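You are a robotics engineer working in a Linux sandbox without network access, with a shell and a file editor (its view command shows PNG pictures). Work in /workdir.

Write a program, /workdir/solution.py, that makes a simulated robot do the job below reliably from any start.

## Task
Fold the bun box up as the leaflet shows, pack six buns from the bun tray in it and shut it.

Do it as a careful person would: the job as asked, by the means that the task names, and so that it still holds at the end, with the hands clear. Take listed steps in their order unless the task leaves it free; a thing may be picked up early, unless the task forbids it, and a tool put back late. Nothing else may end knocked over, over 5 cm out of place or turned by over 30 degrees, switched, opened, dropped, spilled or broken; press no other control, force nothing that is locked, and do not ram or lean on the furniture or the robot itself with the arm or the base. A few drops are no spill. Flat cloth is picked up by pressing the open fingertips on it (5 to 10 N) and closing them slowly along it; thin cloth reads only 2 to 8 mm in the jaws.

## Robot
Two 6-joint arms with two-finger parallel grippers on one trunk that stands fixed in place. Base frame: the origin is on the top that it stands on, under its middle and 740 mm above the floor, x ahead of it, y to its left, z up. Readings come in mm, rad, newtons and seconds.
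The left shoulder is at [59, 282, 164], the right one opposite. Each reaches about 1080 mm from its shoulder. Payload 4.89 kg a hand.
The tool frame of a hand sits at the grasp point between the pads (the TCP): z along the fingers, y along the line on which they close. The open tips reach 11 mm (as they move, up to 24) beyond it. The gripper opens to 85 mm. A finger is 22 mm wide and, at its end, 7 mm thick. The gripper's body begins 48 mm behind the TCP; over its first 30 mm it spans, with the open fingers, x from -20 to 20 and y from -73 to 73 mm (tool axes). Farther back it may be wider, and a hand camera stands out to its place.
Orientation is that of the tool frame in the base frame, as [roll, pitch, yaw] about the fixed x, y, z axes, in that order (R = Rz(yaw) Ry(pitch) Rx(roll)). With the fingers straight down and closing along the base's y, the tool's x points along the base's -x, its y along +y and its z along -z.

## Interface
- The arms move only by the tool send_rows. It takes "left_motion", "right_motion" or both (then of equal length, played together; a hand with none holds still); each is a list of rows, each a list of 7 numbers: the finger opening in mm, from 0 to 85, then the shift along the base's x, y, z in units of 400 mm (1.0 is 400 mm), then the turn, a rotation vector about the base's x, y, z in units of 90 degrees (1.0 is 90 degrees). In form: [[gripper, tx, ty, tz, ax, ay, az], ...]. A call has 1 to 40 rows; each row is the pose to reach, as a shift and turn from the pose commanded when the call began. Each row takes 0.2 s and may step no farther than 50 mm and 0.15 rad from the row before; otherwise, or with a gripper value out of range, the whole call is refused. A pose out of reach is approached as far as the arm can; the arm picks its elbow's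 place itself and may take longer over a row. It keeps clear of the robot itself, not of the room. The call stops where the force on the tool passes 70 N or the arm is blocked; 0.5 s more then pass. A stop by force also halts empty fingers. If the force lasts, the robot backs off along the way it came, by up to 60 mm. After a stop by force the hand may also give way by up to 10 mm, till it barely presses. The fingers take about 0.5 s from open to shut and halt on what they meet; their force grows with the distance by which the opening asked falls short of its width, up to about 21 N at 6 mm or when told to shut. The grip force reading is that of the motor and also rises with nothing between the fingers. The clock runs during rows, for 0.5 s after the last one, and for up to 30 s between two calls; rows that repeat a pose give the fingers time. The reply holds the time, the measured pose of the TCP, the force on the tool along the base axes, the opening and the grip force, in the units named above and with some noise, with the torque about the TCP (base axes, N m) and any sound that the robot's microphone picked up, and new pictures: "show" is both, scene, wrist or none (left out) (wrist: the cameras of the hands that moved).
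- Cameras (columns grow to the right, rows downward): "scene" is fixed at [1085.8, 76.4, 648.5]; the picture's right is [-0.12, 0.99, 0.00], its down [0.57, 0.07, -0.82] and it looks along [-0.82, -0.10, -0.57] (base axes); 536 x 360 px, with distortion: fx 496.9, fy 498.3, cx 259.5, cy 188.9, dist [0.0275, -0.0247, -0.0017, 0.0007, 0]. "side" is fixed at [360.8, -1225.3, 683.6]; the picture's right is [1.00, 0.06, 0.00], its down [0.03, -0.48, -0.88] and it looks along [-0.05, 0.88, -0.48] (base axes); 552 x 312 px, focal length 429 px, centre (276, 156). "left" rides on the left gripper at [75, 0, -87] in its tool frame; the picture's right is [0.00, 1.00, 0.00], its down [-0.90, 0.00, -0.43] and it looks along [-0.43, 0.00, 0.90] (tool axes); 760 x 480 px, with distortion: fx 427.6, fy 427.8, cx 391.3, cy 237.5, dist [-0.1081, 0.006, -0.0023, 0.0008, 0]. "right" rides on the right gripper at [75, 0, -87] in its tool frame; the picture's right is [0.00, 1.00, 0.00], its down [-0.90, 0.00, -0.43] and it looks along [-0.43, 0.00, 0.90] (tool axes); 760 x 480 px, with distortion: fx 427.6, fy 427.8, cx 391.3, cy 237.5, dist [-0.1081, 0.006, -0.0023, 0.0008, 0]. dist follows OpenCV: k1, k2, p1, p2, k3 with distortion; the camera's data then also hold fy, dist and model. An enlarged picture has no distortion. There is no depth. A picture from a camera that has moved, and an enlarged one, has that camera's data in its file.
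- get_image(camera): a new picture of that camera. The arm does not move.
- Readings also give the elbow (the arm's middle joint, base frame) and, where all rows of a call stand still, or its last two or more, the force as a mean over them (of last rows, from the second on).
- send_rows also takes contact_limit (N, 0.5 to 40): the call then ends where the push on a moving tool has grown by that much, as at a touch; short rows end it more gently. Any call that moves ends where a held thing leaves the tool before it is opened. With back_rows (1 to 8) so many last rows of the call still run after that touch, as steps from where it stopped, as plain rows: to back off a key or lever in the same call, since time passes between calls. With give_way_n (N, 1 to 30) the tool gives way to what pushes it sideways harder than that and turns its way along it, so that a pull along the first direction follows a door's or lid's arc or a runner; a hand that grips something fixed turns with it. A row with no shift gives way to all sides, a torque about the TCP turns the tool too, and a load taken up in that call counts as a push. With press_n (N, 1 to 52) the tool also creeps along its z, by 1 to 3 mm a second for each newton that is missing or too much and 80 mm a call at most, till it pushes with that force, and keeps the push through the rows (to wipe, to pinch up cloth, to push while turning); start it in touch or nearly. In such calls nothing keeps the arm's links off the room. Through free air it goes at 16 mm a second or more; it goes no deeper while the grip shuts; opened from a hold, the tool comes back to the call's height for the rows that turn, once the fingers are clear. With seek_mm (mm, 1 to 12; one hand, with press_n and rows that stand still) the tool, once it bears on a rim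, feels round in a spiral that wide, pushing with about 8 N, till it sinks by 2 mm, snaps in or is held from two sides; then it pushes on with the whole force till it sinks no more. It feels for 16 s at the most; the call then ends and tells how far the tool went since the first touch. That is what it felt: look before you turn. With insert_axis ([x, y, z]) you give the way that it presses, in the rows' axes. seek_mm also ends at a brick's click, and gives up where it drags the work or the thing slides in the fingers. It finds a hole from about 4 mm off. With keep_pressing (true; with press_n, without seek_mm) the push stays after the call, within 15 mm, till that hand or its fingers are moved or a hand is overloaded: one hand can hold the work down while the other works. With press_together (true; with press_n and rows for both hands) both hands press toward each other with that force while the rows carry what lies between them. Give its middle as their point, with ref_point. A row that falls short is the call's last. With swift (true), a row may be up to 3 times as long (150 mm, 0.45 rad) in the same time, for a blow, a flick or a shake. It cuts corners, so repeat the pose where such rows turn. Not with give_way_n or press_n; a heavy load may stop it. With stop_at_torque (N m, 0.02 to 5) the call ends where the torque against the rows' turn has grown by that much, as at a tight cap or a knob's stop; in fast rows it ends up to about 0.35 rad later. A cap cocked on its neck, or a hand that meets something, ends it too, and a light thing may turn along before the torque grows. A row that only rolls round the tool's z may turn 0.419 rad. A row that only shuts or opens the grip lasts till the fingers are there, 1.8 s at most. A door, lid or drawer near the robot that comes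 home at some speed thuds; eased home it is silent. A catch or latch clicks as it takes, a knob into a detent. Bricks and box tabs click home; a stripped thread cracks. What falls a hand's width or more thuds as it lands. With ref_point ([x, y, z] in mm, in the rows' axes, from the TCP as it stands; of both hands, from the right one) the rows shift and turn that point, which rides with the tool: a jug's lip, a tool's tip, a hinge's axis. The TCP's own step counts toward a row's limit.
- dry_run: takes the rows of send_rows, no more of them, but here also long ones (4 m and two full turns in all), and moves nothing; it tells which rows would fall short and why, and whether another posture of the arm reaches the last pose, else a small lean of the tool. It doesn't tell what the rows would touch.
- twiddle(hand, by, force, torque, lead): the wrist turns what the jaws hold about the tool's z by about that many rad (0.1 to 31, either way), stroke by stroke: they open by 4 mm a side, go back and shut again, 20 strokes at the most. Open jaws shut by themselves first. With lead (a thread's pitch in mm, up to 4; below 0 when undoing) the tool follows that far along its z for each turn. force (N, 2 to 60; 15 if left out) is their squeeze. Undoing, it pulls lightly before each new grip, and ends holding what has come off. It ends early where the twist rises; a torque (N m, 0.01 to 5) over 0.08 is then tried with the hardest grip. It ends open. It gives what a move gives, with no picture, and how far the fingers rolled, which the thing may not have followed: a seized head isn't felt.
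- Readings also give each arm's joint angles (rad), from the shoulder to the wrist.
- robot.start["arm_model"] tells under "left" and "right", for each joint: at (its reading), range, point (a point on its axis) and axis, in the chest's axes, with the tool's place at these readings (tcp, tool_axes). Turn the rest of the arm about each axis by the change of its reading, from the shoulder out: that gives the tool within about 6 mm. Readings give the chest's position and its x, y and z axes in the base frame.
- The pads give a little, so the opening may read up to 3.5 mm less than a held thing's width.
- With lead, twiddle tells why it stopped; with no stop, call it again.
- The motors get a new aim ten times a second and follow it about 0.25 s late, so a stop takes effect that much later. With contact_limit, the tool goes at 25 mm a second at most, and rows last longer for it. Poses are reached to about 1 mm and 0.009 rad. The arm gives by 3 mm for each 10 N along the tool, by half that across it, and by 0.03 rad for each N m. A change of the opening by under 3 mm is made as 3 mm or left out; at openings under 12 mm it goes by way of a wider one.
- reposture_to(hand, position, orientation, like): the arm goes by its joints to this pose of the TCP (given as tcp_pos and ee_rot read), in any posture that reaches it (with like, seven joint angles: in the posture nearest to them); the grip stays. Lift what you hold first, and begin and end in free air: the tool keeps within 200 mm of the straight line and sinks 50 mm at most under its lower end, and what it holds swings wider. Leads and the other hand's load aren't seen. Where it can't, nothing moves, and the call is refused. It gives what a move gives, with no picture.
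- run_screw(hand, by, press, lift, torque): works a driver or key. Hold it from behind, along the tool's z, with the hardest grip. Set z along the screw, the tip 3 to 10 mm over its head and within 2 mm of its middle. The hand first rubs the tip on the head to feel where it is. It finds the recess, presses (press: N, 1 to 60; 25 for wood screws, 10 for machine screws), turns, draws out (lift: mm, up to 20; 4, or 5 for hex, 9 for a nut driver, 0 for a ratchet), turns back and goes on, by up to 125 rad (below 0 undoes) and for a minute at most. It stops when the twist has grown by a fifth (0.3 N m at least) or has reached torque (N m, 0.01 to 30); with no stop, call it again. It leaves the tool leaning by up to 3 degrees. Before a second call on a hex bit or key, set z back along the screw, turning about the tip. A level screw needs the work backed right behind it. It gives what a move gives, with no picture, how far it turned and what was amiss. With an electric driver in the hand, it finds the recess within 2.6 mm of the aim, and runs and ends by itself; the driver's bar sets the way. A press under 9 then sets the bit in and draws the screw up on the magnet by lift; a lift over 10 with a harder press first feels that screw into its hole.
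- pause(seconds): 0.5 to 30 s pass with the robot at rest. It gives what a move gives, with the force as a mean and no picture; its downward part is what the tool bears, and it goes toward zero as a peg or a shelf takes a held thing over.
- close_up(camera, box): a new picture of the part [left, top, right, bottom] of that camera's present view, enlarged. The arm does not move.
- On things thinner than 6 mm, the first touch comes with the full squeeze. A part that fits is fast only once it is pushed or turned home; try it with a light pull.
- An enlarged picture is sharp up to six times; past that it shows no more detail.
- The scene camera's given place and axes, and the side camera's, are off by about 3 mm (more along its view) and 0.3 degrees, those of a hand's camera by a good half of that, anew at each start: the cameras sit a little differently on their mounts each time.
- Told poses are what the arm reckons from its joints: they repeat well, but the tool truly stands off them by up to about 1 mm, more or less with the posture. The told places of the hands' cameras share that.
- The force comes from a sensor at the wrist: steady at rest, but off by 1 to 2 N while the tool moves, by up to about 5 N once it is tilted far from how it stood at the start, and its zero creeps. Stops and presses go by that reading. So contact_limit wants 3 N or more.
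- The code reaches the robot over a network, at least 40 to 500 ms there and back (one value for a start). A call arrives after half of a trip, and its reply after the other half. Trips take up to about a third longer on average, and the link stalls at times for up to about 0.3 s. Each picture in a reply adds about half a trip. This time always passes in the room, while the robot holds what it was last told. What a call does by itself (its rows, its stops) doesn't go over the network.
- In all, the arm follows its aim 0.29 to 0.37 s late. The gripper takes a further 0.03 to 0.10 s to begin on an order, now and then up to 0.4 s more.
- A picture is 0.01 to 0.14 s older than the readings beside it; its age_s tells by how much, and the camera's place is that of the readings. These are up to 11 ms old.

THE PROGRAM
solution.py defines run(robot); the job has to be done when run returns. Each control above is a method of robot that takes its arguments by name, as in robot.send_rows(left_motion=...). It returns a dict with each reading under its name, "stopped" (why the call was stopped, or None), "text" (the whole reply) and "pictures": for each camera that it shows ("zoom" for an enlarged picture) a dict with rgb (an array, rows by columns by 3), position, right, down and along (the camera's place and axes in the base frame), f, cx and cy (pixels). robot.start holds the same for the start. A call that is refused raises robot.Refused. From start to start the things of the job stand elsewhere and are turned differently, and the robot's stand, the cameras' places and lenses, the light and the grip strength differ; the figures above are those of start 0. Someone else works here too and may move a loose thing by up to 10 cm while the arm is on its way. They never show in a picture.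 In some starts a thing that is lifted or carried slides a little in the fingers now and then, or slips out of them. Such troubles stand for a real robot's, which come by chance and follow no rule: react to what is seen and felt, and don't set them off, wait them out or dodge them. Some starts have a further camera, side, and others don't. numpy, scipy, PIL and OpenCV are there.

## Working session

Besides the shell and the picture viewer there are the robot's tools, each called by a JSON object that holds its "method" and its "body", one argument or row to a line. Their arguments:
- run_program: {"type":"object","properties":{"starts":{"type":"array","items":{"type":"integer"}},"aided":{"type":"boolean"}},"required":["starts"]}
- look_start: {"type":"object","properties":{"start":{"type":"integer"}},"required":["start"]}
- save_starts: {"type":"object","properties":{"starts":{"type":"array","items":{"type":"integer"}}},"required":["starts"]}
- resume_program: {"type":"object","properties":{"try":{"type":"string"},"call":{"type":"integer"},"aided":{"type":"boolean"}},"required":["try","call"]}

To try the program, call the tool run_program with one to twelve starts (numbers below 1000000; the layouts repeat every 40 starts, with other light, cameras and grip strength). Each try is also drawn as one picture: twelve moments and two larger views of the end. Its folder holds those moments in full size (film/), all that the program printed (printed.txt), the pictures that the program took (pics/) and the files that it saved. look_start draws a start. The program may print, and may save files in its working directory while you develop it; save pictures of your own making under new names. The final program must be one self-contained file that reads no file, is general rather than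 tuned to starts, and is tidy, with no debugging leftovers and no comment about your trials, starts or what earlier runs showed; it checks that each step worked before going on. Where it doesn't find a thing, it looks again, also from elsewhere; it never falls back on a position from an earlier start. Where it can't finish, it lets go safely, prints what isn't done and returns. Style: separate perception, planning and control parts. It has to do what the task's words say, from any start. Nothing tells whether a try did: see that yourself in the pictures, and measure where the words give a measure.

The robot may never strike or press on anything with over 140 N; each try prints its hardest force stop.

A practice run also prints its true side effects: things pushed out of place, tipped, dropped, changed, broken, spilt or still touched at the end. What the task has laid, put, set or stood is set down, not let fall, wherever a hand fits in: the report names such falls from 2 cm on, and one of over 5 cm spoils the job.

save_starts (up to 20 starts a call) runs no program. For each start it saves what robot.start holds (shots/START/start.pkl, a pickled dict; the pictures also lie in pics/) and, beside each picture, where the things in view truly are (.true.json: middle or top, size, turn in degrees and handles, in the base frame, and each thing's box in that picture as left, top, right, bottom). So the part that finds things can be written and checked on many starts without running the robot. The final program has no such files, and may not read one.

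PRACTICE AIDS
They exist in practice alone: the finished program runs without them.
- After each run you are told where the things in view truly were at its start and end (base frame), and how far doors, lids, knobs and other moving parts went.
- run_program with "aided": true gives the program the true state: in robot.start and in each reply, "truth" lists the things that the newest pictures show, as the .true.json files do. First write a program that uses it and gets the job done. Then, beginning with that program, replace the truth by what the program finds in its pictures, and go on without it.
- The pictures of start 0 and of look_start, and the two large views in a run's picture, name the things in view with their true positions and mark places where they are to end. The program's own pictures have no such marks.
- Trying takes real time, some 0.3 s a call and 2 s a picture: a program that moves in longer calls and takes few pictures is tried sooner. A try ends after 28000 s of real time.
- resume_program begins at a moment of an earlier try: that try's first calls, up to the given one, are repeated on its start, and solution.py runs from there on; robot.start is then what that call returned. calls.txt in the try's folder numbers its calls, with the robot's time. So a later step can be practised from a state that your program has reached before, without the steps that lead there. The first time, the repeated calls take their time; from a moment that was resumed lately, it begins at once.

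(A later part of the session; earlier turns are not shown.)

{"method": "run_program", "body": {
  "starts": [489,498,501,505,506,508,510,512,513,517,518,519],
  "aided": false
}}

```text
start 489: the program ran to its end; ended at 1129 s after 519 calls; force stops 0; side effects: none; picture: runs/068_start489/film.png
truly, at the start (base frame, mm): bun box middle [84.0, -156.0, 2.0], turned 51.0 degrees; bun middle [474.0, 163.0, 18.0], turned -47.0 degrees; bun box inside top [82.0, -155.0, 3.0], turned 51.0 degrees; bun middle [406.0, -4.0, 18.0], turned 45.0 degrees; bun middle [357.0, 114.0, 18.0], turned 112.0 degrees; bun middle [391.0, 197.0, 18.0], turned -114.0 degrees; bun middle [323.0, 30.0, 18.0], turned -22.0 degrees; bun middle [440.0, 80.0, 18.0], turned 179.0 degrees; bun tray middle [399.0, 97.0, 6.0], turned -22.0 degrees; bun box right front ear middle [239.0, -121.0, 2.0], turned to -0.0 degrees (shut 90.0, open 0.0); spelt name plate middle [753.0, 583.0, 28.0], turned 45.0 degrees
truly, at the end (base frame, mm): bun box middle [460.0, 443.0, 2.0], turned 107.0 degrees; bun middle [474.0, 163.0, 18.0], turned -47.0 degrees; bun box inside top [459.0, 443.0, 3.0], turned 107.0 degrees; bun middle [406.0, -4.0, 18.0], turned 45.0 degrees; bun middle [357.0, 114.0, 18.0], turned 112.0 degrees; bun middle [391.0, 197.0, 18.0], turned -114.0 degrees; bun middle [323.0, 30.0, 18.0], turned -22.0 degrees; bun middle [440.0, 80.0, 18.0], turned 179.0 degrees; bun box left side middle [488.0, 348.0, 27.0], turned to 90.2 degrees (shut 90.0, open 0.0); bun box left front ear middle [548.0, 397.0, 27.0], turned to 89.6 degrees (shut 90.0, open 0.0); bun box left back ear middle [411.0, 355.0, 27.0], turned to 86.4 degrees (shut 90.0, open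 0.0); bun box wall top middle [528.0, 463.0, 53.0], turned to 84.0 degrees (shut 90.0, open 0.0); bun box inner wall middle [525.0, 462.0, 28.0], turned to 95.2 degrees (shut 90.0, open 0.0); bun box front wall middle [531.0, 464.0, 27.0], turned to 89.5 degrees (shut 90.0, open 0.0); bun box left lid wing middle [298.0, 297.0, 21.0], turned to 92.6 degrees (shut 90.0, open 0.0); bun tray middle [399.0, 97.0, 6.0], turned -22.0 degrees
truly, parts that move: bun box right front ear turns from 90 (shut) to 0 (open) degrees: -0 at the start, -72.3 to 146.1 on the way, 89.6 at the end; bun box inner wall turns from 90 (shut) to 0 (open) degrees: -0 at the start, -1.6 to 107.9 on the way, 95.2 at the end; bun box right side turns from 90 (shut) to 0 (open) degrees: 0 at the start, 0 to 158.9 on the way, 90.7 at the end; bun box wall top turns from 90 (shut) to 0 (open) degrees: -0 at the start, -0 to 97.4 on the way, 84 at the end; bun box front wall turns from 90 (shut) to 0 (open) degrees: -0 at the start, -0 to 90.5 on the way, 89.5 at the end; bun box back wall turns from 90 (shut) to 0 (open) degrees: -0 at the start, -0.4 to 0.4 on the way, -0.1 at the end; bun box left side turns from 90 (shut) to 0 (open) degrees: 0 at the start, 0 to 157.3 on the way, 90.2 at the end; bun box left back ear turns from 90 (shut) to 0 (open) degrees: 0 at the start, -67 to 146.4 on the way, 86.4 at the end
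Trying again: the box does not look as it should.
Trying again: the box does not look as it should.
Trying again: the box does not look as it should.
Trying again: the box does not look as it should.
Trying again: the box does not look as it should.
Trying again: the front wall did not lock.
Trying again: the box has been moved.
Trying again: the box does not look as it should.
Trying again: the box does not look as it should.
Trying again: the box does not look as it should.
Trying again: the box does not look as it should.
Trying again: the box does not look as it should.
Giving up: the box does not look as it should. Not done: flap, back, buns, lid.

start 498: the program ran to its end; ended at 921 s after 465 calls; force stops 0; side effects: none; picture: runs/068_start498/film.png
truly, at the start (base frame, mm): bun box middle [207.0, -122.0, 2.0], turned 128.0 degrees; bun middle [422.0, 179.0, 18.0], turned 106.0 degrees; bun box inside top [205.0, -123.0, 3.0], turned 128.0 degrees; bun middle [337.0, 151.0, 18.0], turned 173.0 degrees; bun middle [309.0, 237.0, 18.0], turned 39.0 degrees; bun middle [366.0, 350.0, 18.0], turned -162.0 degrees; bun middle [394.0, 265.0, 18.0], turned -28.0 degrees; bun middle [280.0, 322.0, 18.0], turned -95.0 degrees; bun box inner wall middle [330.0, -25.0, 2.0], turned to -0.0 degrees (shut 90.0, open 0.0); bun box wall top middle [308.0, -42.0, 2.0], turned to -0.0 degrees (shut 90.0, open 0.0); bun box front wall middle [285.0, -60.0, 2.0], turned to -0.0 degrees (shut 90.0, open 0.0); bun box left front ear middle [362.0, -158.0, 2.0], turned to -0.0 degrees (shut 90.0, open 0.0); bun tray middle [351.0, 251.0, 6.0], turned -162.0 degrees; bun box right front ear middle [209.0, 38.0, 2.0], turned to -0.0 degrees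 (shut 90.0, open 0.0); bun box left side middle [283.0, -220.0, 2.0], turned to 0.0 degrees (shut 90.0, open 0.0); bun box right side middle [130.0, -23.0, 2.0], turned to 0.0 degrees (shut 90.0, open 0.0)
truly, at the end (base frame, mm): bun box middle [429.0, -97.0, 2.0], turned 87.0 degrees; bun middle [393.0, -152.0, 17.0], turned 143.0 degrees; bun box inside top [427.0, -97.0, 3.0], turned 87.0 degrees; bun middle [399.0, -36.0, 17.0], turned 73.0 degrees; bun middle [397.0, -93.0, 17.0], turned 8.0 degrees; bun middle [452.0, -155.0, 17.0], turned -76.0 degrees; bun middle [460.0, -38.0, 17.0], turned 165.0 degrees; bun middle [457.0, -96.0, 17.0], turned 126.0 degrees; bun box right lid wing middle [429.0, -3.0, 33.0], turned to 91.7 degrees (shut 90.0, open 0.0); bun box right side middle [434.0, 2.0, 27.0], turned to 90.0 degrees (shut 90.0, open 0.0); bun box right front ear middle [503.0, -31.0, 27.0], turned to 89.6 degrees (shut 90.0, open 0.0); bun box wall top middle [499.0, -101.0, 53.0], turned to 85.5 degrees (shut 90.0, open 0.0); bun box lid middle [421.0, -97.0, 52.0], turned to 92.8 degrees (shut 90.0, open 0.0); bun box right back ear middle [361.0, -23.0, 27.0], turned to 89.5 degrees (shut 90.0, open 0.0); bun box lid flap middle [491.0, -100.0, 31.0], turned to 86.9 degrees (shut 90.0, open 0.0); bun box inner wall middle [496.0, -101.0, 28.0], turned to 93.7 degrees (shut 90.0, open 0.0)
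truly, parts that move: bun box inner wall turns from 90 (shut) to 0 (open) degrees: -0 at the start, -0 to 108.4 on the way, 93.7 at the end; bun box wall top turns from 90 (shut) to 0 (open) degrees: -0 at the start, -0 to 97.7 on the way, 85.5 at the end; bun box front wall turns from 90 (shut) to 0 (open) degrees: -0 at the start, -0.1 to 90.5 on the way, 89.5 at the end; bun box left front ear turns from 90 (shut) to 0 (open) degrees: -0 at the start, -69.4 to 141.7 on the way, 89.6 at the end; bun box right front ear turns from 90 (shut) to 0 (open) degrees: -0 at the start, -67 to 146.3 on the way, 89.6 at the end; bun box left side turns from 90 (shut) to 0 (open) degrees: 0 at the start, 0 to 158 on the way, 89.7 at the end; bun box right side turns from 90 (shut) to 0 (open) degrees: 0 at the start, 0 to 157.3 on the way, 90 at the end; bun box back wall turns from 90 (shut) to 0 (open) degrees: -0 at the start, -0.2 to 90.5 on the way, 87.5 at the end

start 501: the program ran to its end; ended at 975 s after 509 calls; force stops 0; side effects: none; picture: runs/068_start501/film.png
truly, at the start (base frame, mm): bun box middle [267.0, -155.0, 2.0], turned 34.0 degrees; bun middle [499.0, 47.0, 18.0], turned 49.0 degrees; bun box inside top [266.0, -154.0, 3.0], turned 34.0 degrees; bun middle [526.0, 133.0, 18.0], turned -177.0 degrees; bun middle [441.0, 161.0, 18.0], turned 116.0 degrees; bun middle [468.0, 246.0, 18.0], turned -110.0 degrees; bun middle [554.0, 219.0, 18.0], turned -43.0 degrees; bun middle [413.0, 75.0, 18.0], turned -18.0 degrees; bun tray middle [483.0, 147.0, 6.0], turned -18.0 degrees; bun box right front ear middle [426.0, -168.0, 2.0], turned to -0.0 degrees (shut 90.0, open 0.0); bun box inner wall middle [355.0, -285.0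, 2.0], turned to -0.0 degrees (shut 90.0, open 0.0); bun box wall top middle [339.0, -262.0, 2.0], turned to -0.0 degrees (shut 90.0, open 0.0); bun box right side middle [370.0, -85.0, 2.0], turned to 0.0 degrees (shut 90.0, open 0.0); bun box front wall middle [323.0, -238.0, 2.0], turned to -0.0 degrees (shut 90.0, open 0.0); bun box right lid wing middle [250.0, 72.0, 2.0], turned to 0.0 degrees (shut 90.0, open 0.0); bun box right back ear middle [314.0, -3.0, 2.0], turned to 0.0 degrees (shut 90.0, open 0.0)
truly, at the end (base frame, mm): bun box middle [313.0, -116.0, 2.0], turned 64.0 degrees; bun middle [260.0, -154.0, 17.0], turned -135.0 degrees; bun box inside top [311.0, -115.0, 3.0], turned 64.0 degrees; bun middle [312.0, -51.0, 17.0], turned 36.0 degrees; bun middle [286.0, -102.0, 17.0], turned 107.0 degrees; bun middle [314.0, -179.0, 17.0], turned 173.0 degrees; bun middle [362.0, -76.0, 17.0], turned -136.0 degrees; bun middle [339.0, -128.0, 17.0], turned -68.0 degrees; bun tray middle [483.0, 147.0, 6.0], turned -18.0 degrees; bun box wall top middle [377.0, -147.0, 53.0], turned to 82.8 degrees (shut 90.0, open 0.0); bun box front wall middle [380.0, -148.0, 27.0], turned to 89.5 degrees (shut 90.0, open 0.0); bun box right front ear middle [407.0, -84.0, 27.0], turned to 89.6 degrees (shut 90.0, open 0.0); bun box inner wall middle [373.0, -145.0, 28.0], turned to 96.3 degrees (shut 90.0, open 0.0); bun box lid flap middle [369.0, -143.0, 30.0], turned to 86.6 degrees (shut 90.0, open 0.0); bun box left front ear middle [346.0, -210.0, 27.0], turned to 89.6 degrees (shut 90.0, open 0.0); bun box right side middle [356.0, -27.0, 27.0], turned to 89.7 degrees (shut 90.0, open 0.0)
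truly, parts that move: bun box right front ear turns from 90 (shut) to 0 (open) degrees: -0 at the start, -68.3 to 145.5 on the way, 89.6 at the end; bun box inner wall turns from 90 (shut) to 0 (open) degrees: -0 at the start, -0 to 108.1 on the way, 96.3 at the end; bun box wall top turns from 90 (shut) to 0 (open) degrees: -0 at the start, -0 to 97.2 on the way, 82.8 at the end; bun box right side turns from 90 (shut) to 0 (open) degrees: 0 at the start, 0 to 157.7 on the way, 89.7 at the end; bun box front wall turns from 90 (shut) to 0 (open) degrees: -0 at the start, -0 to 90.5 on the way, 89.5 at the end; bun box right lid wing turns from 90 (shut) to 0 (open) degrees: 0 at the start, 0 to 154.8 on the way, 92.2 at the end; bun box right back ear turns from 90 (shut) to 0 (open) degrees: 0 at the start, -68.3 to 144.2 on the way, 89.4 at the end; bun box left front ear turns from 90 (shut) to 0 (open) degrees: -0 at the start, -66.3 to 147.4 on the way, 89.6 at the end
Trying again: the left wall has not stayed.

start 505: the program ran to its end; ended at 1188 s after 511 calls; force stops 0; side effects: none; picture: runs/068_start505/film.png
truly, at the start (base frame, mm): bun box middle [183.0, -227.0, 2.0], turned -63.0 degrees; bun middle [285.0, -523.0, 18.0], turned -33.0 degrees; bun box inside top [184.0, -226.0, 3.0], turned -63.0 degrees; bun middle [462.0, -555.0, 18.0], turned -125.0 degrees; bun middle [478.0, -467.0, 18.0], turned 168.0 degrees; bun middle [374.0, -539.0, 18.0], turned 101.0 degrees; bun middle [390.0, -451.0, 18.0], turned 34.0 degrees; bun middle [301.0, -434.0, 18.0], turned -100.0 degrees; bun box leaflet middle [593.0, -2.0, 133.0], turned -52.0 degrees; bun box lid flap middle [437.0, -99.0, 2.0], turned to 0.0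 degrees (shut 90.0, open 0.0); bun box lid middle [356.0, -140.0, 2.0], turned to 0.0 degrees (shut 90.0, open 0.0); bun box left lid wing middle [308.0, -37.0, 2.0], turned to 0.0 degrees (shut 90.0, open 0.0); bun box right lid wing middle [410.0, -240.0, 2.0], turned to 0.0 degrees (shut 90.0, open 0.0); bun box back wall middle [272.0, -182.0, 2.0], turned to -0.0 degrees (shut 90.0, open 0.0); bun box left back ear middle [215.0, -71.0, 2.0], turned to 0.0 degrees (shut 90.0, open 0.0); bun box right back ear middle [327.0, -294.0, 2.0], turned to 0.0 degrees (shut 90.0, open 0.0)
truly, at the end (base frame, mm): bun box middle [205.0, -96.0, 2.0], turned -13.0 degrees; bun middle [159.0, -51.0, 17.0], turned 109.0 degrees; bun box inside top [205.0, -94.0, 3.0], turned -13.0 degrees; bun middle [269.0, -76.0, 17.0], turned -131.0 degrees; bun middle [215.0, -64.0, 17.0], turned 117.0 degrees; bun middle [144.0, -108.0, 17.0], turned -116.0 degrees; bun middle [257.0, -135.0, 17.0], turned -167.0 degrees; bun box leaflet middle [593.0, -2.0, 133.0], turned -52.0 degrees; bun box right lid wing middle [297.0, -113.0, 32.0], turned to 92.7 degrees (shut 90.0, open 0.0); bun box right back ear middle [289.0, -43.0, 27.0], turned to 89.5 degrees (shut 90.0, open 0.0); bun box right side middle [301.0, -119.0, 27.0], turned to 90.9 degrees (shut 90.0, open 0.0); bun box lid middle [206.0, -89.0, 51.0], turned to 93.4 degrees (shut 90.0, open 0.0); bun box back wall middle [222.0, -23.0, 27.0], turned to 87.6 degrees (shut 90.0, open 0.0); bun box right front ear middle [256.0, -181.0, 27.0], turned to 89.6 degrees (shut 90.0, open 0.0); bun box wall top middle [188.0, -165.0, 53.0], turned to 86.9 degrees (shut 90.0, open 0.0); bun box lid flap middle [190.0, -157.0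, 29.0], turned to 86.3 degrees (shut 90.0, open 0.0)
truly, parts that move: bun box lid flap turns from 90 (shut) to 0 (open) degrees: 0 at the start, 0 to 110 on the way, 86.3 at the end; bun box lid turns from 90 (shut) to 0 (open) degrees: 0 at the start, -0.1 to 93.4 on the way, 93.4 at the end; bun box left lid wing turns from 90 (shut) to 0 (open) degrees: 0 at the start, 0 to 154.6 on the way, 92.2 at the end; bun box right lid wing turns from 90 (shut) to 0 (open) degrees: 0 at the start, 0 to 155.4 on the way, 92.7 at the end; bun box back wall turns from 90 (shut) to 0 (open) degrees: -0 at the start, -0.4 to 90.5 on the way, 87.6 at the end; bun box left back ear turns from 90 (shut) to 0 (open) degrees: 0 at the start, -66.1 to 149.3 on the way, 89.5 at the end; bun box right back ear turns from 90 (shut) to 0 (open) degrees: 0 at the start, -68.3 to 147.6 on the way, 89.5 at the end; bun box left side turns from 90 (shut) to 0 (open) degrees: 0 at the start, 0 to 157 on the way, 90.4 at the end
Trying again: the left wing has not stayed.

start 506: the program ran to its end; ended at 1243 s after 620 calls; force stops 0; side effects: none; picture: runs/068_start506/film.png
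truly, at the start (base frame, mm): bun box middle [160.0, -134.0, 2.0], turned 54.0 degrees; bun middle [300.0, 32.0, 18.0], turned -43.0 degrees; bun box inside top [159.0, -133.0, 3.0], turned 54.0 degrees; bun middle [362.0, 97.0, 18.0], turned 91.0 degrees; bun middle [427.0, 36.0, 18.0], turned 158.0 degrees; bun middle [489.0, 101.0, 18.0], turned -68.0 degrees; bun middle [365.0, -30.0, 18.0], turned 24.0 degrees; bun middle [424.0, 163.0, 18.0], turned -135.0 degrees; spelt name plate middle [753.0, 583.0, 28.0], turned 45.0 degrees; wheat name plate middle [714.0, 622.0, 28.0], turned 45.0 degrees; bun box inner wall middle [287.0, -227.0, 2.0], turned to -0.0 degrees (shut 90.0, open 0.0); bun box right front ear middle [314.0, -92.0, 2.0], turned to -0.0 degrees (shut 90.0, open 0.0); rye starter jar middle [661.0, 675.0, 49.0], turned 45.0 degrees; bun box wall top middle [264.0, -210.0, 2.0], turned to -0.0 degrees (shut 90.0, open 0.0); bun box front wall middle [241.0, -193.0, 2.0], turned to -0.0 degrees (shut 90.0, open 0.0); bun tray middle [395.0, 66.0, 6.0], turned -43.0 degrees
truly, at the end (base frame, mm): bun box middle [-282.0, -244.0, 2.0], turned -62.0 degrees; bun middle [-276.0, -177.0, 17.0], turned -9.0 degrees; bun box inside top [-280.0, -244.0, 3.0], turned -62.0 degrees; bun middle [-223.0, -277.0, 17.0], turned -54.0 degrees; bun middle [-248.0, -227.0, 17.0], turned -2.0 degrees; bun middle [-329.0, -205.0, 17.0], turned 82.0 degrees; bun middle [-275.0, -304.0, 17.0], turned 118.0 degrees; bun middle [-301.0, -257.0, 17.0], turned -160.0 degrees; spelt name plate middle [753.0, 583.0, 28.0], turned 45.0 degrees; wheat name plate middle [714.0, 622.0, 28.0], turned 45.0 degrees; rye starter jar middle [661.0, 675.0, 49.0], turned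 45.0 degrees
truly, parts that move: bun box inner wall turns from 90 (shut) to 0 (open) degrees: -0 at the start, -0 to 108.2 on the way, 94.6 at the end; bun box right front ear turns from 90 (shut) to 0 (open) degrees: -0 at the start, -68.4 to 146.9 on the way, 89.6 at the end; bun box wall top turns from 90 (shut) to 0 (open) degrees: -0 at the start, -0 to 97.2 on the way, 84.5 at the end; bun box front wall turns from 90 (shut) to 0 (open) degrees: -0 at the start, -0 to 90.5 on the way, 89.5 at the end; bun box right side turns from 90 (shut) to 0 (open) degrees: 0 at the start, 0 to 157.7 on the way, 90.3 at the end; bun box left front ear turns from 90 (shut) to 0 (open) degrees: -0 at the start, -72.6 to 142.7 on the way, 89.6 at the end; bun box left lid wing turns from 90 (shut) to 0 (open) degrees: 0 at the start, 0 to 154.6 on the way, 92.1 at the end; bun box lid flap turns from 90 (shut) to 0 (open) degrees: 0 at the start, 0 to 106.5 on the way, 86.4 at the end
Trying again: the jaws did not get the bun.

start 508: the program ran to its end; ended at 1292 s after 656 calls; force stops 0; side effects: none; picture: runs/068_start508/film.png
truly, at the start (base frame, mm): bun box middle [91.0, -153.0, 2.0], turned 22.0 degrees; bun middle [317.0, 31.0, 18.0], turned 5.0 degrees; bun box inside top [90.0, -151.0, 3.0], turned 22.0 degrees; bun middle [391.0, 218.0, 18.0], turned -20.0 degrees; bun middle [302.0, 210.0, 18.0], turned -87.0 degrees; bun middle [399.0, 129.0, 18.0], turned -154.0 degrees; bun middle [407.0, 39.0, 18.0], turned 72.0 degrees; bun middle [309.0, 121.0, 18.0], turned 139.0 degrees; spelt name plate middle [753.0, 583.0, 28.0], turned 45.0 degrees; wheat name plate middle [714.0, 622.0, 28.0], turned 45.0 degrees; rye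 starter jar middle [661.0, 675.0, 49.0], turned 45.0 degrees; bun tray middle [354.0, 125.0, 6.0], turned 5.0 degrees
truly, at the end (base frame, mm): bun box middle [-307.0, -239.0, 2.0], turned -64.0 degrees; bun middle [-302.0, -174.0, 17.0], turned -163.0 degrees; bun box inside top [-305.0, -238.0, 3.0], turned -64.0 degrees; bun middle [-251.0, -279.0, 17.0], turned 0.0 degrees; bun middle [-277.0, -225.0, 17.0], turned 134.0 degrees; bun middle [-353.0, -199.0, 17.0], turned -65.0 degrees; bun middle [-303.0, -303.0, 17.0], turned 63.0 degrees; bun middle [-328.0, -252.0, 17.0], turned -154.0 degrees; bun tray middle [354.0, 125.0, 6.0], turned 5.0 degrees
truly, parts that move: bun box right front ear turns from 90 (shut) to 0 (open) degrees: -0 at the start, -68.3 to 148.4 on the way, 89.6 at the end; bun box right side turns from 90 (shut) to 0 (open) degrees: 0 at the start, 0 to 157.7 on the way, 90.1 at the end; bun box right back ear turns from 90 (shut) to 0 (open) degrees: 0 at the start, -68.3 to 143.7 on the way, 89.5 at the end; bun box front wall turns from 90 (shut) to 0 (open) degrees: -0 at the start, -0 to 90.5 on the way, 89.5 at the end; bun box back wall turns from 90 (shut) to 0 (open) degrees: -0 at the start, -0.6 to 90.5 on the way, 87.6 at the end; bun box wall top turns from 90 (shut) to 0 (open) degrees: -0 at the start, -0 to 97.9 on the way, 84.3 at the end; bun box inner wall turns from 90 (shut) to 0 (open) degrees: -0 at the start, -0 to 108.3 on the way, 94.8 at the end; bun box right lid wing turns from 90 (shut) to 0 (open) degrees: 0 at the start, 0 to 155.1 on the way, 92.3 at the end

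start 510: the program ran to its end; ended at 1040 s after 515 calls; force stops 0; side effects: none; picture: runs/068_start510/film.png
truly, at the start (base frame, mm): bun box middle [181.0, -159.0, 2.0], turned 53.0 degrees; bun middle [508.0, 244.0, 18.0], turned -47.0 degrees; bun box inside top [180.0, -158.0, 3.0], turned 53.0 degrees; bun middle [359.0, 110.0, 18.0], turned -22.0 degrees; bun middle [475.0, 161.0, 18.0], turned 179.0 degrees; bun middle [392.0, 194.0, 18.0], turned 112.0 degrees; bun middle [425.0, 277.0, 18.0], turned -114.0 degrees; bun middle [442.0, 77.0, 18.0], turned 45.0 degrees; bun box right front ear middle [336.0, -119.0, 2.0], turned to -0.0 degrees (shut 90.0, open 0.0); bun tray middle [434.0, 177.0, 6.0], turned -22.0 degrees; bun box inner wall middle [307.0, -253.0, 2.0], turned to -0.0 degrees (shut 90.0, open 0.0); bun box right side middle [256.0, -59.0, 2.0], turned to 0.0 degrees (shut 90.0, open 0.0); bun box wall top middle [284.0, -236.0, 2.0], turned to -0.0 degrees (shut 90.0, open 0.0); wheat name plate middle [785.0, 693.0, 28.0], turned 45.0 degrees; rye starter jar middle [732.0, 746.0, 49.0], turned 45.0 degrees; bun box front wall middle [261.0, -218.0, 2.0], turned to -0.0 degrees (shut 90.0, open 0.0)
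truly, at the end (base frame, mm): bun box middle [321.0, -120.0, 2.0], turned 58.0 degrees; bun middle [262.0, -149.0, 17.0], turned -76.0 degrees; bun box inside top [319.0, -119.0, 3.0], turned 58.0 degrees; bun middle [322.0, -51.0, 17.0], turned -52.0 degrees; bun middle [293.0, -102.0, 17.0], turned 165.0 degrees; bun middle [311.0, -180.0, 17.0], turned 81.0 degrees; bun middle [371.0, -83.0, 17.0], turned -80.0 degrees; bun middle [342.0, -132.0, 17.0], turned -146.0 degrees; bun box right front ear middle [418.0, -98.0, 27.0], turned to 89.6 degrees (shut 90.0, open 0.0); bun box wall top middle [381.0, -158.0, 53.0], turned to 84.5 degrees (shut 90.0, open 0.0); bun box right side middle [373.0, -36.0, 27.0], turned to 89.8 degrees (shut 90.0, open 0.0); bun box right lid wing middle [367.0, -38.0, 32.0], turned to 92.2 degrees (shut 90.0, open 0.0); bun box front wall middle [384.0, -159.0, 27.0], turned to 89.5 degrees (shut 90.0, open 0.0); bun box inner wall middle [377.0, -156.0, 28.0], turned to 94.7 degrees (shut 90.0, open 0.0); bun box lid flap middle [374.0, -153.0, 29.0], turned to 86.5 degrees (shut 90.0, open 0.0); bun box lid middle [315.0, -116.0, 52.0], turned to 93.2 degrees (shut 90.0, open 0.0)
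truly, parts that move: bun box right front ear turns from 90 (shut) to 0 (open) degrees: -0 at the start, -58 to 146.4 on the way, 89.6 at the end; bun box inner wall turns from 90 (shut) to 0 (open) degrees: -0 at the start, -0 to 109 on the way, 94.7 at the end; bun box right side turns from 90 (shut) to 0 (open) degrees: 0 at the start, 0 to 154.6 on the way, 89.8 at the end; bun box wall top turns from 90 (shut) to 0 (open) degrees: -0 at the start, -0 to 97.7 on the way, 84.5 at the end; bun box front wall turns from 90 (shut) to 0 (open) degrees: -0 at the start, -0 to 90.3 on the way, 89.5 at the end; bun box right back ear turns from 90 (shut) to 0 (open) degrees: 0 at the start, -58 to 141.5 on the way, 89.5 at the end; bun box right lid wing turns from 90 (shut) to 0 (open) degrees: 0 at the start, 0 to 154.8 on the way, 92.2 at the end; bun box back wall turns from 90 (shut) to 0 (open) degrees: -0 at the start, -0.4 to 90.5 on the way, 87.6 at the end

start 512: the program ran to its end; ended at 1516 s after 651 calls; force stops 0; side effects: none; picture: runs/068_start512/film.png
truly, at the start (base frame, mm): bun box middle [133.0, -208.0, 2.0], turned 82.0 degrees; bun middle [267.0, 111.0, 18.0], turned 31.0 degrees; bun box inside top [131.0, -208.0, 3.0], turned 82.0 degrees; bun middle [355.0, 127.0, 18.0], turned -36.0 degrees; bun middle [282.0, 23.0, 18.0], turned 165.0 degrees; bun middle [340.0, 215.0, 18.0], turned -170.0 degrees; bun middle [371.0, 38.0, 18.0], turned 98.0 degrees; bun middle [252.0, 200.0, 18.0], turned -103.0 degrees; spelt name plate middle [718.0, 619.0, 28.0], turned 45.0 degrees; wheat name plate middle [679.0, 657.0, 28.0], turned 45.0 degrees; rye starter jar middle [626.0, 711.0, 49.0], turned 45.0 degrees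; rye name plate middle [789.0, 689.0, 28.0], turned 45.0 degrees; barley name plate middle [750.0, 728.0, 28.0], turned 45.0 degrees; bun box inner wall middle [289.0, -229.0, 2.0], turned to -0.0 degrees (shut 90.0, open 0.0); parts board middle [665.0, 742.0, 10.0], turned 45.0 degrees; bun box wall top middle [261.0, -226.0, 2.0], turned to -0.0 degrees (shut 90.0, open 0.0)
truly, at the end (base frame, mm): bun box middle [-304.0, -217.0, 2.0], turned -68.0 degrees; bun middle [-295.0, -151.0, 17.0], turned 96.0 degrees; bun box inside top [-303.0, -216.0, 3.0], turned -68.0 degrees; bun middle [-349.0, -173.0, 17.0], turned 16.0 degrees; bun middle [-305.0, -279.0, 17.0], turned -39.0 degrees; rye starter jar middle [626.0, 711.0, 49.0], turned 45.0 degrees; parts board middle [665.0, 742.0, 10.0], turned 45.0 degrees
truly, parts that move: bun box inner wall turns from 90 (shut) to 0 (open) degrees: -0 at the start, -0 to 108.1 on the way, 94.5 at the end; bun box wall top turns from 90 (shut) to 0 (open) degrees: -0 at the start, -0 to 97.2 on the way, 84.7 at the end; bun box front wall turns from 90 (shut) to 0 (open) degrees: -0 at the start, -0 to 90.5 on the way, 89.5 at the end; bun box right front ear turns from 90 (shut) to 0 (open) degrees: -0 at the start, -68.1 to 145.4 on the way, 89.6 at the end; bun box left front ear turns from 90 (shut) to 0 (open) degrees: -0 at the start, -68.3 to 146 on the way, 89.6 at the end; bun box right back ear turns from 90 (shut) to 0 (open) degrees: 0 at the start, -68 to 146.5 on the way, 89.5 at the end; bun box right lid wing turns from 90 (shut) to 0 (open) degrees: 0 at the start, 0 to 154 on the way, 91.8 at the end; bun box back wall turns from 90 (shut) to 0 (open) degrees: -0 at the start, -0.2 to 90.5 on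 the way, 87.6 at the end
Trying again: the bun has been moved.

start 513: the program ran to its end; ended at 1953 s after 640 calls; force stops 0; side effects: none; picture: runs/068_start513/film.png
truly, at the start (base frame, mm): bun box middle [131.0, -138.0, 2.0], turned 26.0 degrees; bun middle [339.0, 128.0, 18.0], turned 76.0 degrees; bun box inside top [130.0, -137.0, 3.0], turned 26.0 degrees; bun middle [264.0, 79.0, 18.0], turned -58.0 degrees; bun middle [415.0, 176.0, 18.0], turned -150.0 degrees; bun middle [464.0, 100.0, 18.0], turned -83.0 degrees; bun middle [388.0, 52.0, 18.0], turned 143.0 degrees; bun middle [312.0, 4.0, 18.0], turned 9.0 degrees; spelt name plate middle [718.0, 619.0, 28.0], turned 45.0 degrees; bun box right front ear middle [286.0, -175.0, 2.0], turned to -0.0 degrees (shut 90.0, open 0.0); wheat name plate middle [679.0, 657.0, 28.0], turned 45.0 degrees; rye starter jar middle [626.0, 711.0, 49.0], turned 45.0 degrees
truly, at the end (base frame, mm): bun box middle [130.0, -161.0, 2.0], turned -104.0 degrees; bun middle [173.0, -114.0, 17.0], turned -47.0 degrees; bun box inside top [132.0, -162.0, 3.0], turned -104.0 degrees; bun middle [146.0, -223.0, 17.0], turned -82.0 degrees; bun middle [160.0, -169.0, 17.0], turned 114.0 degrees; bun middle [117.0, -99.0, 17.0], turned 33.0 degrees; bun middle [88.0, -212.0, 17.0], turned -127.0 degrees; bun middle [103.0, -156.0, 17.0], turned 152.0 degrees; bun box left back ear middle [216.0, -110.0, 27.0], turned to 89.5 degrees (shut 90.0, open 0.0)
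truly, parts that move: bun box right front ear turns from 90 (shut) to 0 (open) degrees: -0 at the start, -68.1 to 146.1 on the way, 89.6 at the end; bun box right side turns from 90 (shut) to 0 (open) degrees: 0 at the start, 0 to 157.6 on the way, 90.1 at the end; bun box inner wall turns from 90 (shut) to 0 (open) degrees: -0 at the start, -0 to 109.8 on the way, 91.9 at the end; bun box wall top turns from 90 (shut) to 0 (open) degrees: -0 at the start, -0 to 97.4 on the way, 87.3 at the end; bun box front wall turns from 90 (shut) to 0 (open) degrees: -0 at the start, -0 to 90.3 on the way, 89.4 at the end; bun box right back ear turns from 90 (shut) to 0 (open) degrees: 0 at the start, -68 to 144.1 on the way, 89.5 at the end; bun box right lid wing turns from 90 (shut) to 0 (open) degrees: 0 at the start, 0 to 155 on the way, 92.5 at the end; bun box back wall turns from 90 (shut) to 0 (open) degrees: -0 at the start, -0.7 to 90.5 on the way, 87.5 at the end

start 517: the program ran to its end; ended at 1284 s after 601 calls; force stops 0; side effects: none; picture: runs/068_start517/film.png
truly, at the start (base frame, mm): bun box middle [13.0, 164.0, 2.0], turned -93.0 degrees; bun middle [269.0, -124.0, 18.0], turned 167.0 degrees; bun box inside top [14.0, 164.0, 3.0], turned -93.0 degrees; bun middle [195.0, -227.0, 18.0], turned -126.0 degrees; bun middle [106.0, -242.0, 18.0], turned 8.0 degrees; bun middle [180.0, -139.0, 18.0], turned -59.0 degrees; bun middle [92.0, -154.0, 18.0], turned 75.0 degrees; bun middle [284.0, -212.0, 18.0], turned 100.0 degrees; bun box leaflet middle [534.0, 75.0, 133.0], turned -90.0 degrees; wheat starter jar middle [405.0, -845.0, 49.0], turned -90.0 degrees; rye starter jar middle [310.0, -845.0, 49.0], turned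 -90.0 degrees; bun box lid flap middle [296.0, 147.0, 2.0], turned to 0.0 degrees (shut 90.0, open 0.0); parts board middle [305.0, -895.0, 10.0], turned -90.0 degrees; barley starter jar middle [405.0, -945.0, 49.0], turned -90.0 degrees; bun tray middle [188.0, -183.0, 6.0], turned 100.0 degrees; bun box right lid wing middle [203.0, 38.0, 2.0], turned to 0.0 degrees (shut 90.0, open 0.0)
truly, at the end (base frame, mm): bun box middle [385.0, 555.0, 2.0], turned 176.0 degrees; bun middle [441.0, 519.0, 17.0], turned 176.0 degrees; bun box inside top [385.0, 553.0, 3.0], turned 176.0 degrees; bun middle [324.0, 527.0, 17.0], turned 178.0 degrees; bun middle [384.0, 523.0, 17.0], turned -78.0 degrees; bun middle [445.0, 580.0, 17.0], turned -8.0 degrees; bun middle [330.0, 585.0, 17.0], turned 64.0 degrees; bun middle [387.0, 582.0, 17.0], turned -58.0 degrees; bun box leaflet middle [534.0, 75.0, 133.0], turned -90.0 degrees; wheat starter jar middle [405.0, -845.0, 49.0], turned -90.0 degrees; rye starter jar middle [310.0, -845.0, 49.0], turned -90.0 degrees; parts board middle [305.0, -895.0, 10.0], turned -90.0 degrees; barley starter jar middle [405.0, -945.0, 49.0], turned -90.0 degrees
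truly, parts that move: bun box lid flap turns from 90 (shut) to 0 (open) degrees: 0 at the start, 0 to 110.2 on the way, 86.5 at the end; bun box right lid wing turns from 90 (shut) to 0 (open) degrees: 0 at the start, 0 to 155.3 on the way, 92.5 at the end; bun box lid turns from 90 (shut) to 0 (open) degrees: -0 at the start, -0 to 93.2 on the way, 93.2 at the end; bun box right back ear turns from 90 (shut) to 0 (open) degrees: 0 at the start, -68 to 145.2 on the way, 89.5 at the end; bun box right front ear turns from 90 (shut) to 0 (open) degrees: -0 at the start, -68.1 to 140.1 on the way, 89.6 at the end; bun box wall top turns from 90 (shut) to 0 (open) degrees: -0 at the start, -0 to 96.3 on the way, 87.1 at the end; bun box inner wall turns from 90 (shut) to 0 (open) degrees: -0 at the start, -0 to 108.5 on the way, 92 at the end; bun box front wall turns from 90 (shut) to 0 (open) degrees: -0 at the start, -0 to 90.5 on the way, 89.4 at the end
Trying again: the arm would meet the other arm (right hand).

start 518: the program ran to its end; ended at 1389 s after 637 calls; force stops 0; side effects: none; picture: runs/068_start518/film.png
truly, at the start (base frame, mm): bun box middle [157.0, -137.0, 2.0], turned 68.0 degrees; bun middle [400.0, 98.0, 18.0], turned 89.0 degrees; bun box inside top [156.0, -136.0, 3.0], turned 68.0 degrees; bun middle [517.0, 148.0, 18.0], turned 156.0 degrees; bun middle [350.0, 215.0, 18.0], turned -112.0 degrees; bun middle [434.0, 181.0, 18.0], turned 22.0 degrees; bun middle [484.0, 64.0, 18.0], turned -137.0 degrees; bun middle [317.0, 132.0, 18.0], turned -45.0 degrees; bun box inner wall middle [303.0, -196.0, 2.0], turned to -0.0 degrees (shut 90.0, open 0.0); bun box right front ear middle [297.0, -59.0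, 2.0], turned to -0.0 degrees (shut 90.0, open 0.0); bun box wall top middle [277.0, -185.0, 2.0], turned to -0.0 degrees (shut 90.0, open 0.0); bun tray middle [417.0, 140.0, 6.0], turned -112.0 degrees; bun box front wall middle [250.0, -174.0, 2.0], turned to -0.0 degrees (shut 90.0, open 0.0); bun box right side middle [204.0, -21.0, 2.0], turned to 0.0 degrees (shut 90.0, open 0.0); bun box left front ear middle [203.0, -290.0, 2.0], turned to -0.0 degrees (shut 90.0, open 0.0)
truly, at the end (base frame, mm): bun box middle [307.0, -89.0, 2.0], turned 88.0 degrees; bun middle [273.0, -30.0, 17.0], turned 119.0 degrees; bun box inside top [306.0, -89.0, 3.0], turned 88.0 degrees; bun middle [270.0, -144.0, 17.0], turned -124.0 degrees; bun middle [273.0, -88.0, 17.0], turned -32.0 degrees; bun middle [331.0, -147.0, 17.0], turned 4.0 degrees; bun middle [333.0, -31.0, 17.0], turned 140.0 degrees; bun middle [331.0, -88.0, 17.0], turned -128.0 degrees; bun box wall top middle [378.0, -91.0, 53.0], turned to 82.5 degrees (shut 90.0, open 0.0); bun box front wall middle [382.0, -91.0, 27.0], turned to 89.5 degrees (shut 90.0, open 0.0); bun box left front ear middle [376.0, -161.0, 27.0], turned to 89.6 degrees (shut 90.0, open 0.0); bun box inner wall middle [374.0, -91.0, 28.0], turned to 96.6 degrees (shut 90.0, open 0.0); bun box lid flap middle [370.0, -91.0, 28.0], turned to 86.1 degrees (shut 90.0, open 0.0); bun box right front ear middle [380.0, -22.0, 27.0], turned to 89.6 degrees (shut 90.0, open 0.0); bun box lid middle [300.0, -89.0, 51.0], turned to 93.6 degrees (shut 90.0, open 0.0); bun box left lid wing middle [300.0, -183.0, 32.0], turned to 92.7 degrees (shut 90.0, open 0.0)
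truly, parts that move: bun box inner wall turns from 90 (shut) to 0 (open) degrees: -0 at the start, -0 to 107.9 on the way, 96.6 at the end; bun box right front ear turns from 90 (shut) to 0 (open) degrees: -0 at the start, -68.8 to 144.6 on the way, 89.6 at the end; bun box wall top turns from 90 (shut) to 0 (open) degrees: -0 at the start, -0 to 97.6 on the way, 82.5 at the end; bun box front wall turns from 90 (shut) to 0 (open) degrees: -0 at the start, -0 to 90.5 on the way, 89.5 at the end; bun box right side turns from 90 (shut) to 0 (open) degrees: 0 at the start, 0 to 157.8 on the way, 90 at the end; bun box left front ear turns from 90 (shut) to 0 (open) degrees: -0 at the start, -68.1 to 143.1 on the way, 89.6 at the end; bun box left side turns from 90 (shut) to 0 (open) degrees: 0 at the start, 0 to 157.6 on the way, 90 at the end; bun box back wall turns from 90 (shut) to 0 (open) degrees: -0 at the start, -0.5 to 90.5 on the way, 87.6 at the end
Trying again: the flap has not stayed.
Trying again: a finger came down on something.

start 519: the program ran to its end; ended at 1186 s after 553 calls; force stops 0; side effects: none; picture: runs/068_start519/film.png
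truly, at the start (base frame, mm): bun box middle [207.0, -158.0, 2.0], turned 45.0 degrees; bun middle [458.0, 71.0, 18.0], turned 75.0 degrees; bun box inside top [206.0, -157.0, 3.0], turned 45.0 degrees; bun middle [393.0, 181.0, 18.0], turned -84.0 degrees; bun middle [283.0, 117.0, 18.0], turned -17.0 degrees; bun middle [371.0, 94.0, 18.0], turned -151.0 degrees; bun middle [306.0, 204.0, 18.0], turned 50.0 degrees; bun middle [480.0, 158.0, 18.0], turned 142.0 degrees; bun box right front ear middle [366.0, -141.0, 2.0], turned to -0.0 degrees (shut 90.0, open 0.0); bun box right side middle [295.0, -70.0, 2.0], turned to 0.0 degrees (shut 90.0, open 0.0); bun box inner wall middle [318.0, -269.0, 2.0], turned to -0.0 degrees (shut 90.0, open 0.0); bun box wall top middle [298.0, -249.0, 2.0], turned to -0.0 degrees (shut 90.0, open 0.0); bun tray middle [382.0, 137.0, 6.0], turned 75.0 degrees; bun box front wall middle [277.0, -229.0, 2.0], turned to -0.0 degrees (shut 90.0, open 0.0); wheat name plate middle [714.0, 693.0, 28.0], turned 45.0 degrees; rye starter jar middle [661.0, 746.0, 49.0], turned 45.0 degrees
truly, at the end (base frame, mm): bun box middle [186.0, -48.0, 2.0], turned -116.0 degrees; bun middle [239.0, -10.0, 17.0], turned 168.0 degrees; bun middle [190.0, -114.0, 17.0], turned -146.0 degrees; bun middle [215.0, -62.0, 17.0], turned 57.0 degrees; bun middle [186.0, 14.0, 17.0], turned 139.0 degrees; bun middle [137.0, -90.0, 17.0], turned -63.0 degrees; bun middle [162.0, -38.0, 17.0], turned 161.0 degrees; bun box back wall middle [254.0, -81.0, 27.0], turned to 87.6 degrees (shut 90.0, open 0.0); bun tray middle [382.0, 138.0, 6.0], turned 75.0 degrees; bun box right back ear middle [220.0, -142.0, 27.0], turned to 89.4 degrees (shut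 90.0, open 0.0); bun box lid middle [193.0, -51.0, 52.0], turned to 92.9 degrees (shut 90.0, open 0.0); bun box left lid wing middle [231.0, 35.0, 33.0], turned to 92.3 degrees (shut 90.0, open 0.0); bun box left side middle [229.0, 41.0, 27.0], turned to 89.7 degrees (shut 90.0, open 0.0); rye starter jar middle [661.0, 746.0, 49.0], turned 45.0 degrees
truly, parts that move: bun box right front ear turns from 90 (shut) to 0 (open) degrees: -0 at the start, -67.8 to 147.5 on the way, 89.6 at the end; bun box right side turns from 90 (shut) to 0 (open) degrees: 0 at the start, 0 to 157.6 on the way, 89.6 at the end; bun box inner wall turns from 90 (shut) to 0 (open) degrees: -0 at the start, -0 to 109.4 on the way, 92.5 at the end; bun box wall top turns from 90 (shut) to 0 (open) degrees: -0 at the start, -0 to 97.3 on the way, 86.7 at the end; bun box front wall turns from 90 (shut) to 0 (open) degrees: -0 at the start, -0 to 90.5 on the way, 89.4 at the end; bun box right back ear turns from 90 (shut) to 0 (open) degrees: 0 at the start, -67.8 to 142.4 on the way, 89.4 at the end; bun box back wall turns from 90 (shut) to 0 (open) degrees: -0 at the start, -0.3 to 90.5 on the way, 87.6 at the end; bun box left side turns from 90 (shut) to 0 (open) degrees: 0 at the start, 0 to 156.5 on the way, 89.7 at the end
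```

View /workdir/runs/068_start489/film.png

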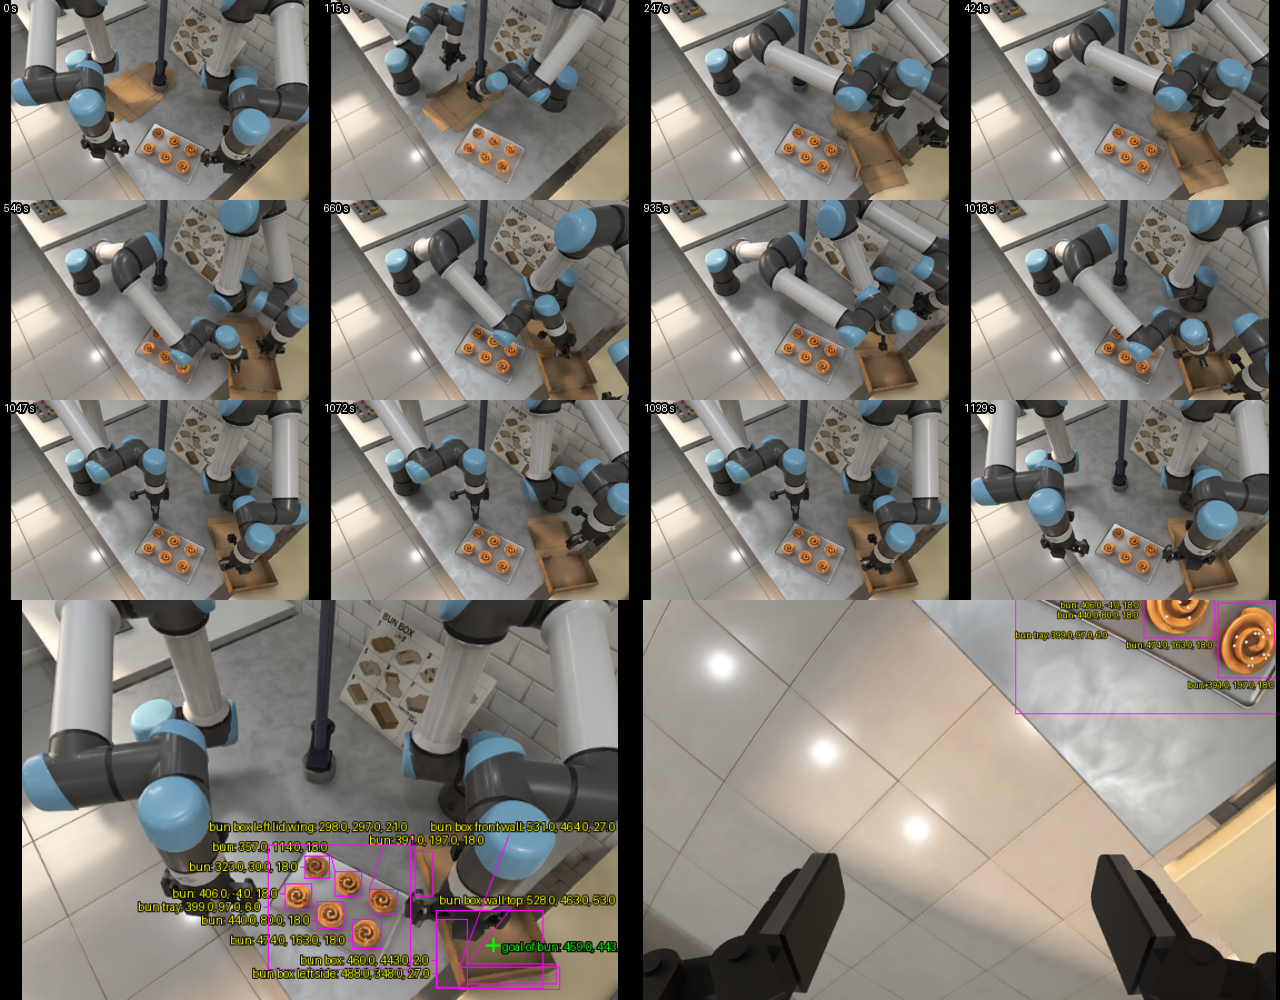

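```bash
cd /workdir; ls runs/068_start489 runs/068_start489/film; ls runs/068_start489/pics | wc -l; ls runs/068_start489/pics | head -8; head -c 1500 runs/068_start489/calls.txt; cat runs/068_start489/printed.txt
```

```text
runs/068_start489:
calls.txt
film
film.png
pics
printed.txt
solution.py

runs/068_start489/film:
00_0s.png
01_115s.png
02_247s.png
03_424s.png
04_546s.png
05_660s.png
06_935s.png
07_1018s.png
08_1047s.png
09_1072s.png
10_1098s.png
11_1129s.png
394
000_left.json
000_left.png
000_right.json
000_right.png
000_scene.json
000_scene.png
000_side.json
000_side.png
1 0.1 s get_image
2 0.5 s get_image
3 2.4 s send_rows
4 4.0 s send_rows
5 4.1 s get_image
6 4.4 s get_image
7 6.3 s send_rows
8 8.1 s send_rows
9 8.2 s get_image
10 8.5 s get_image
11 8.8 s get_image
12 38.9 s dry_run
13 42.7 s send_rows
14 42.8 s get_image
15 43.1 s get_image
16 43.4 s get_image
17 45.8 s send_rows
18 47.5 s send_rows
19 49.3 s send_rows
20 50.9 s send_rows
21 52.6 s send_rows
22 52.7 s get_image
23 53.0 s get_image
24 53.2 s get_image
25 55.7 s send_rows
26 57.4 s send_rows
27 58.5 s send_rows
28 59.5 s send_rows
29 60.7 s send_rows
30 62.0 s send_rows
31 62.1 s get_image
32 62.4 s get_image
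33 62.7 s get_image
34 63.1 s get_image
35 63.4 s get_image
36 63.7 s get_image
37 64.2 s dry_run
38 68.1 s send_rows
39 68.3 s dry_run
40 73.3 s send_rows
41 73.4 s dry_run
42 75.5 s send_rows
43 75.7 s get_image
44 75.9 s get_image
45 76.2 s get_image
46 78.3 s send_rows
47 80.1 s send_rows
48 80.2 s dry_run
49 82.5 s send_rows
50 84.8 s send_rows
51 86.8 s send_rows
52 90.7 s send_rows
53 92.5 s send_rows
54 98.8 s send_rows
55 109.4 s pause
56 111.7 s send_rows
57 113.5 s send_rows
58 115.2 s send_rows
59 115.3 s get_image
60 115.6 s get_image
61 115.9 s get_image
62 116.8 s dry_run
63 120.9 s send_rows
64 121.1 s dry_run
65 125.6 s send_rows
66 125.7 s dry_run
67 130.4 s send_rows
68 130.6 s get_image
69 130.8 s get_image
70 131.1 s get_image
71 133.1 s send_rows
72 134.8 s send_rows
73 152.8 s send_rows
74 164.8 s send_rows
75 166.4 s send_rows
76 167.9 s send_rowTrying again: the box does not look as it should.
Trying again: the box does not look as it should.
Trying again: the box does not look as it should.
Trying again: the box does not look as it should.
Trying again: the box does not look as it should.
Trying again: the front wall did not lock.
Trying again: the box has been moved.
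Trying again: the box does not look as it should.
Trying again: the box does not look as it should.
Trying again: the box does not look as it should.
Trying again: the box does not look as it should.
Trying again: the box does not look as it should.
Giving up: the box does not look as it should. Not done: flap, back, buns, lid.
```

```bash
cd /workdir && ls runs/068_start489/pics/*.png | xargs -n1 basename | tail -60 | tr '\n' ' '; cat tmp/L.py; cat runs/068_start489/pics/$(ls runs/068_start489/pics | grep json | tail -1) | head -c 700; python3 - <<'E'
import glob,cv2,numpy as np
fs=sorted(glob.glob('/workdir/runs/068_start489/pics/*.png'))
sel=fs[-12:]
ims=[cv2.putText(cv2.resize(cv2.imread(f),(456,288)),f.split('/')[-1],(5,20),0,.6,(0,0,255),2) for f in sel]
cv2.imwrite('/workdir/tmp/a.png',np.vstack([np.hstack(ims[i:i+3]) for i in range(0,12,3)]))
E
```

```text
426_left.png 427_right.png 428_scene.png 445_left.png 446_right.png 447_scene.png 452_left.png 453_right.png 454_scene.png 456_left.png 457_right.png 458_scene.png 463_left.png 464_right.png 465_scene.png 466_left.png 467_right.png 468_scene.png 473_right.png 474_left.png 475_scene.png 480_left.png 481_right.png 482_scene.png 485_left.png 486_right.png 487_scene.png 490_left.png 491_right.png 492_scene.png 495_left.png 496_right.png 497_scene.png 500_left.png 501_right.png 502_scene.png 505_left.png 506_right.png 507_scene.png 510_left.png 511_right.png 512_scene.png 515_left.png 516_right.png 517_scene.png 520_left.png 521_right.png 522_scene.png 525_left.png 526_right.png 527_scene.png 530_left.png 531_right.png 532_scene.png 535_left.png 536_right.png 537_scene.png 540_left.png 541_right.png 542_scene.png exec(open('/workdir/tmp/P.py').read())
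def look(f):
    D=pickle.load(open(f,'rb'));A={h:Arm(h,Pose(*D['poses'][h])).body for h in HANDS};V=[]
    for c,p in D['pics'].items():
        p={**p,'rgb':cv2.imdecode(p['rgb'],1)}
        B=join(MAST,*PEDESTAL.values(),*[some(A[h],np.r_[:WRIST,HAND+3:13]) if h==c else A[h] for h in HANDS])
        v=View(p,B,1.5 if c in HANDS else 4);v.name=c;K=np.diag([*v.focal,1]);K[:2,2]=v.centre
        v.rgb=cv2.undistort(p['rgb'],K,vec(*p['dist'])) if p.get('dist') is not None else p['rgb'];V.append(v)
    return V,D
{"position": [797.9, 71.1, 966.9], "right": [-0.1318, 0.9913, 0.0], "down": [0.8189, 0.1089, -0.5635], "along": [-0.5586, -0.0743, -0.8261], "f": 379.5, "cx": 259.5, "cy": 188.9, "fy": 380.6, "dist": [0.0275, -0.0247, -0.0017, 0.0007, 0], "model": "radial", "age_s": 0.104}
```

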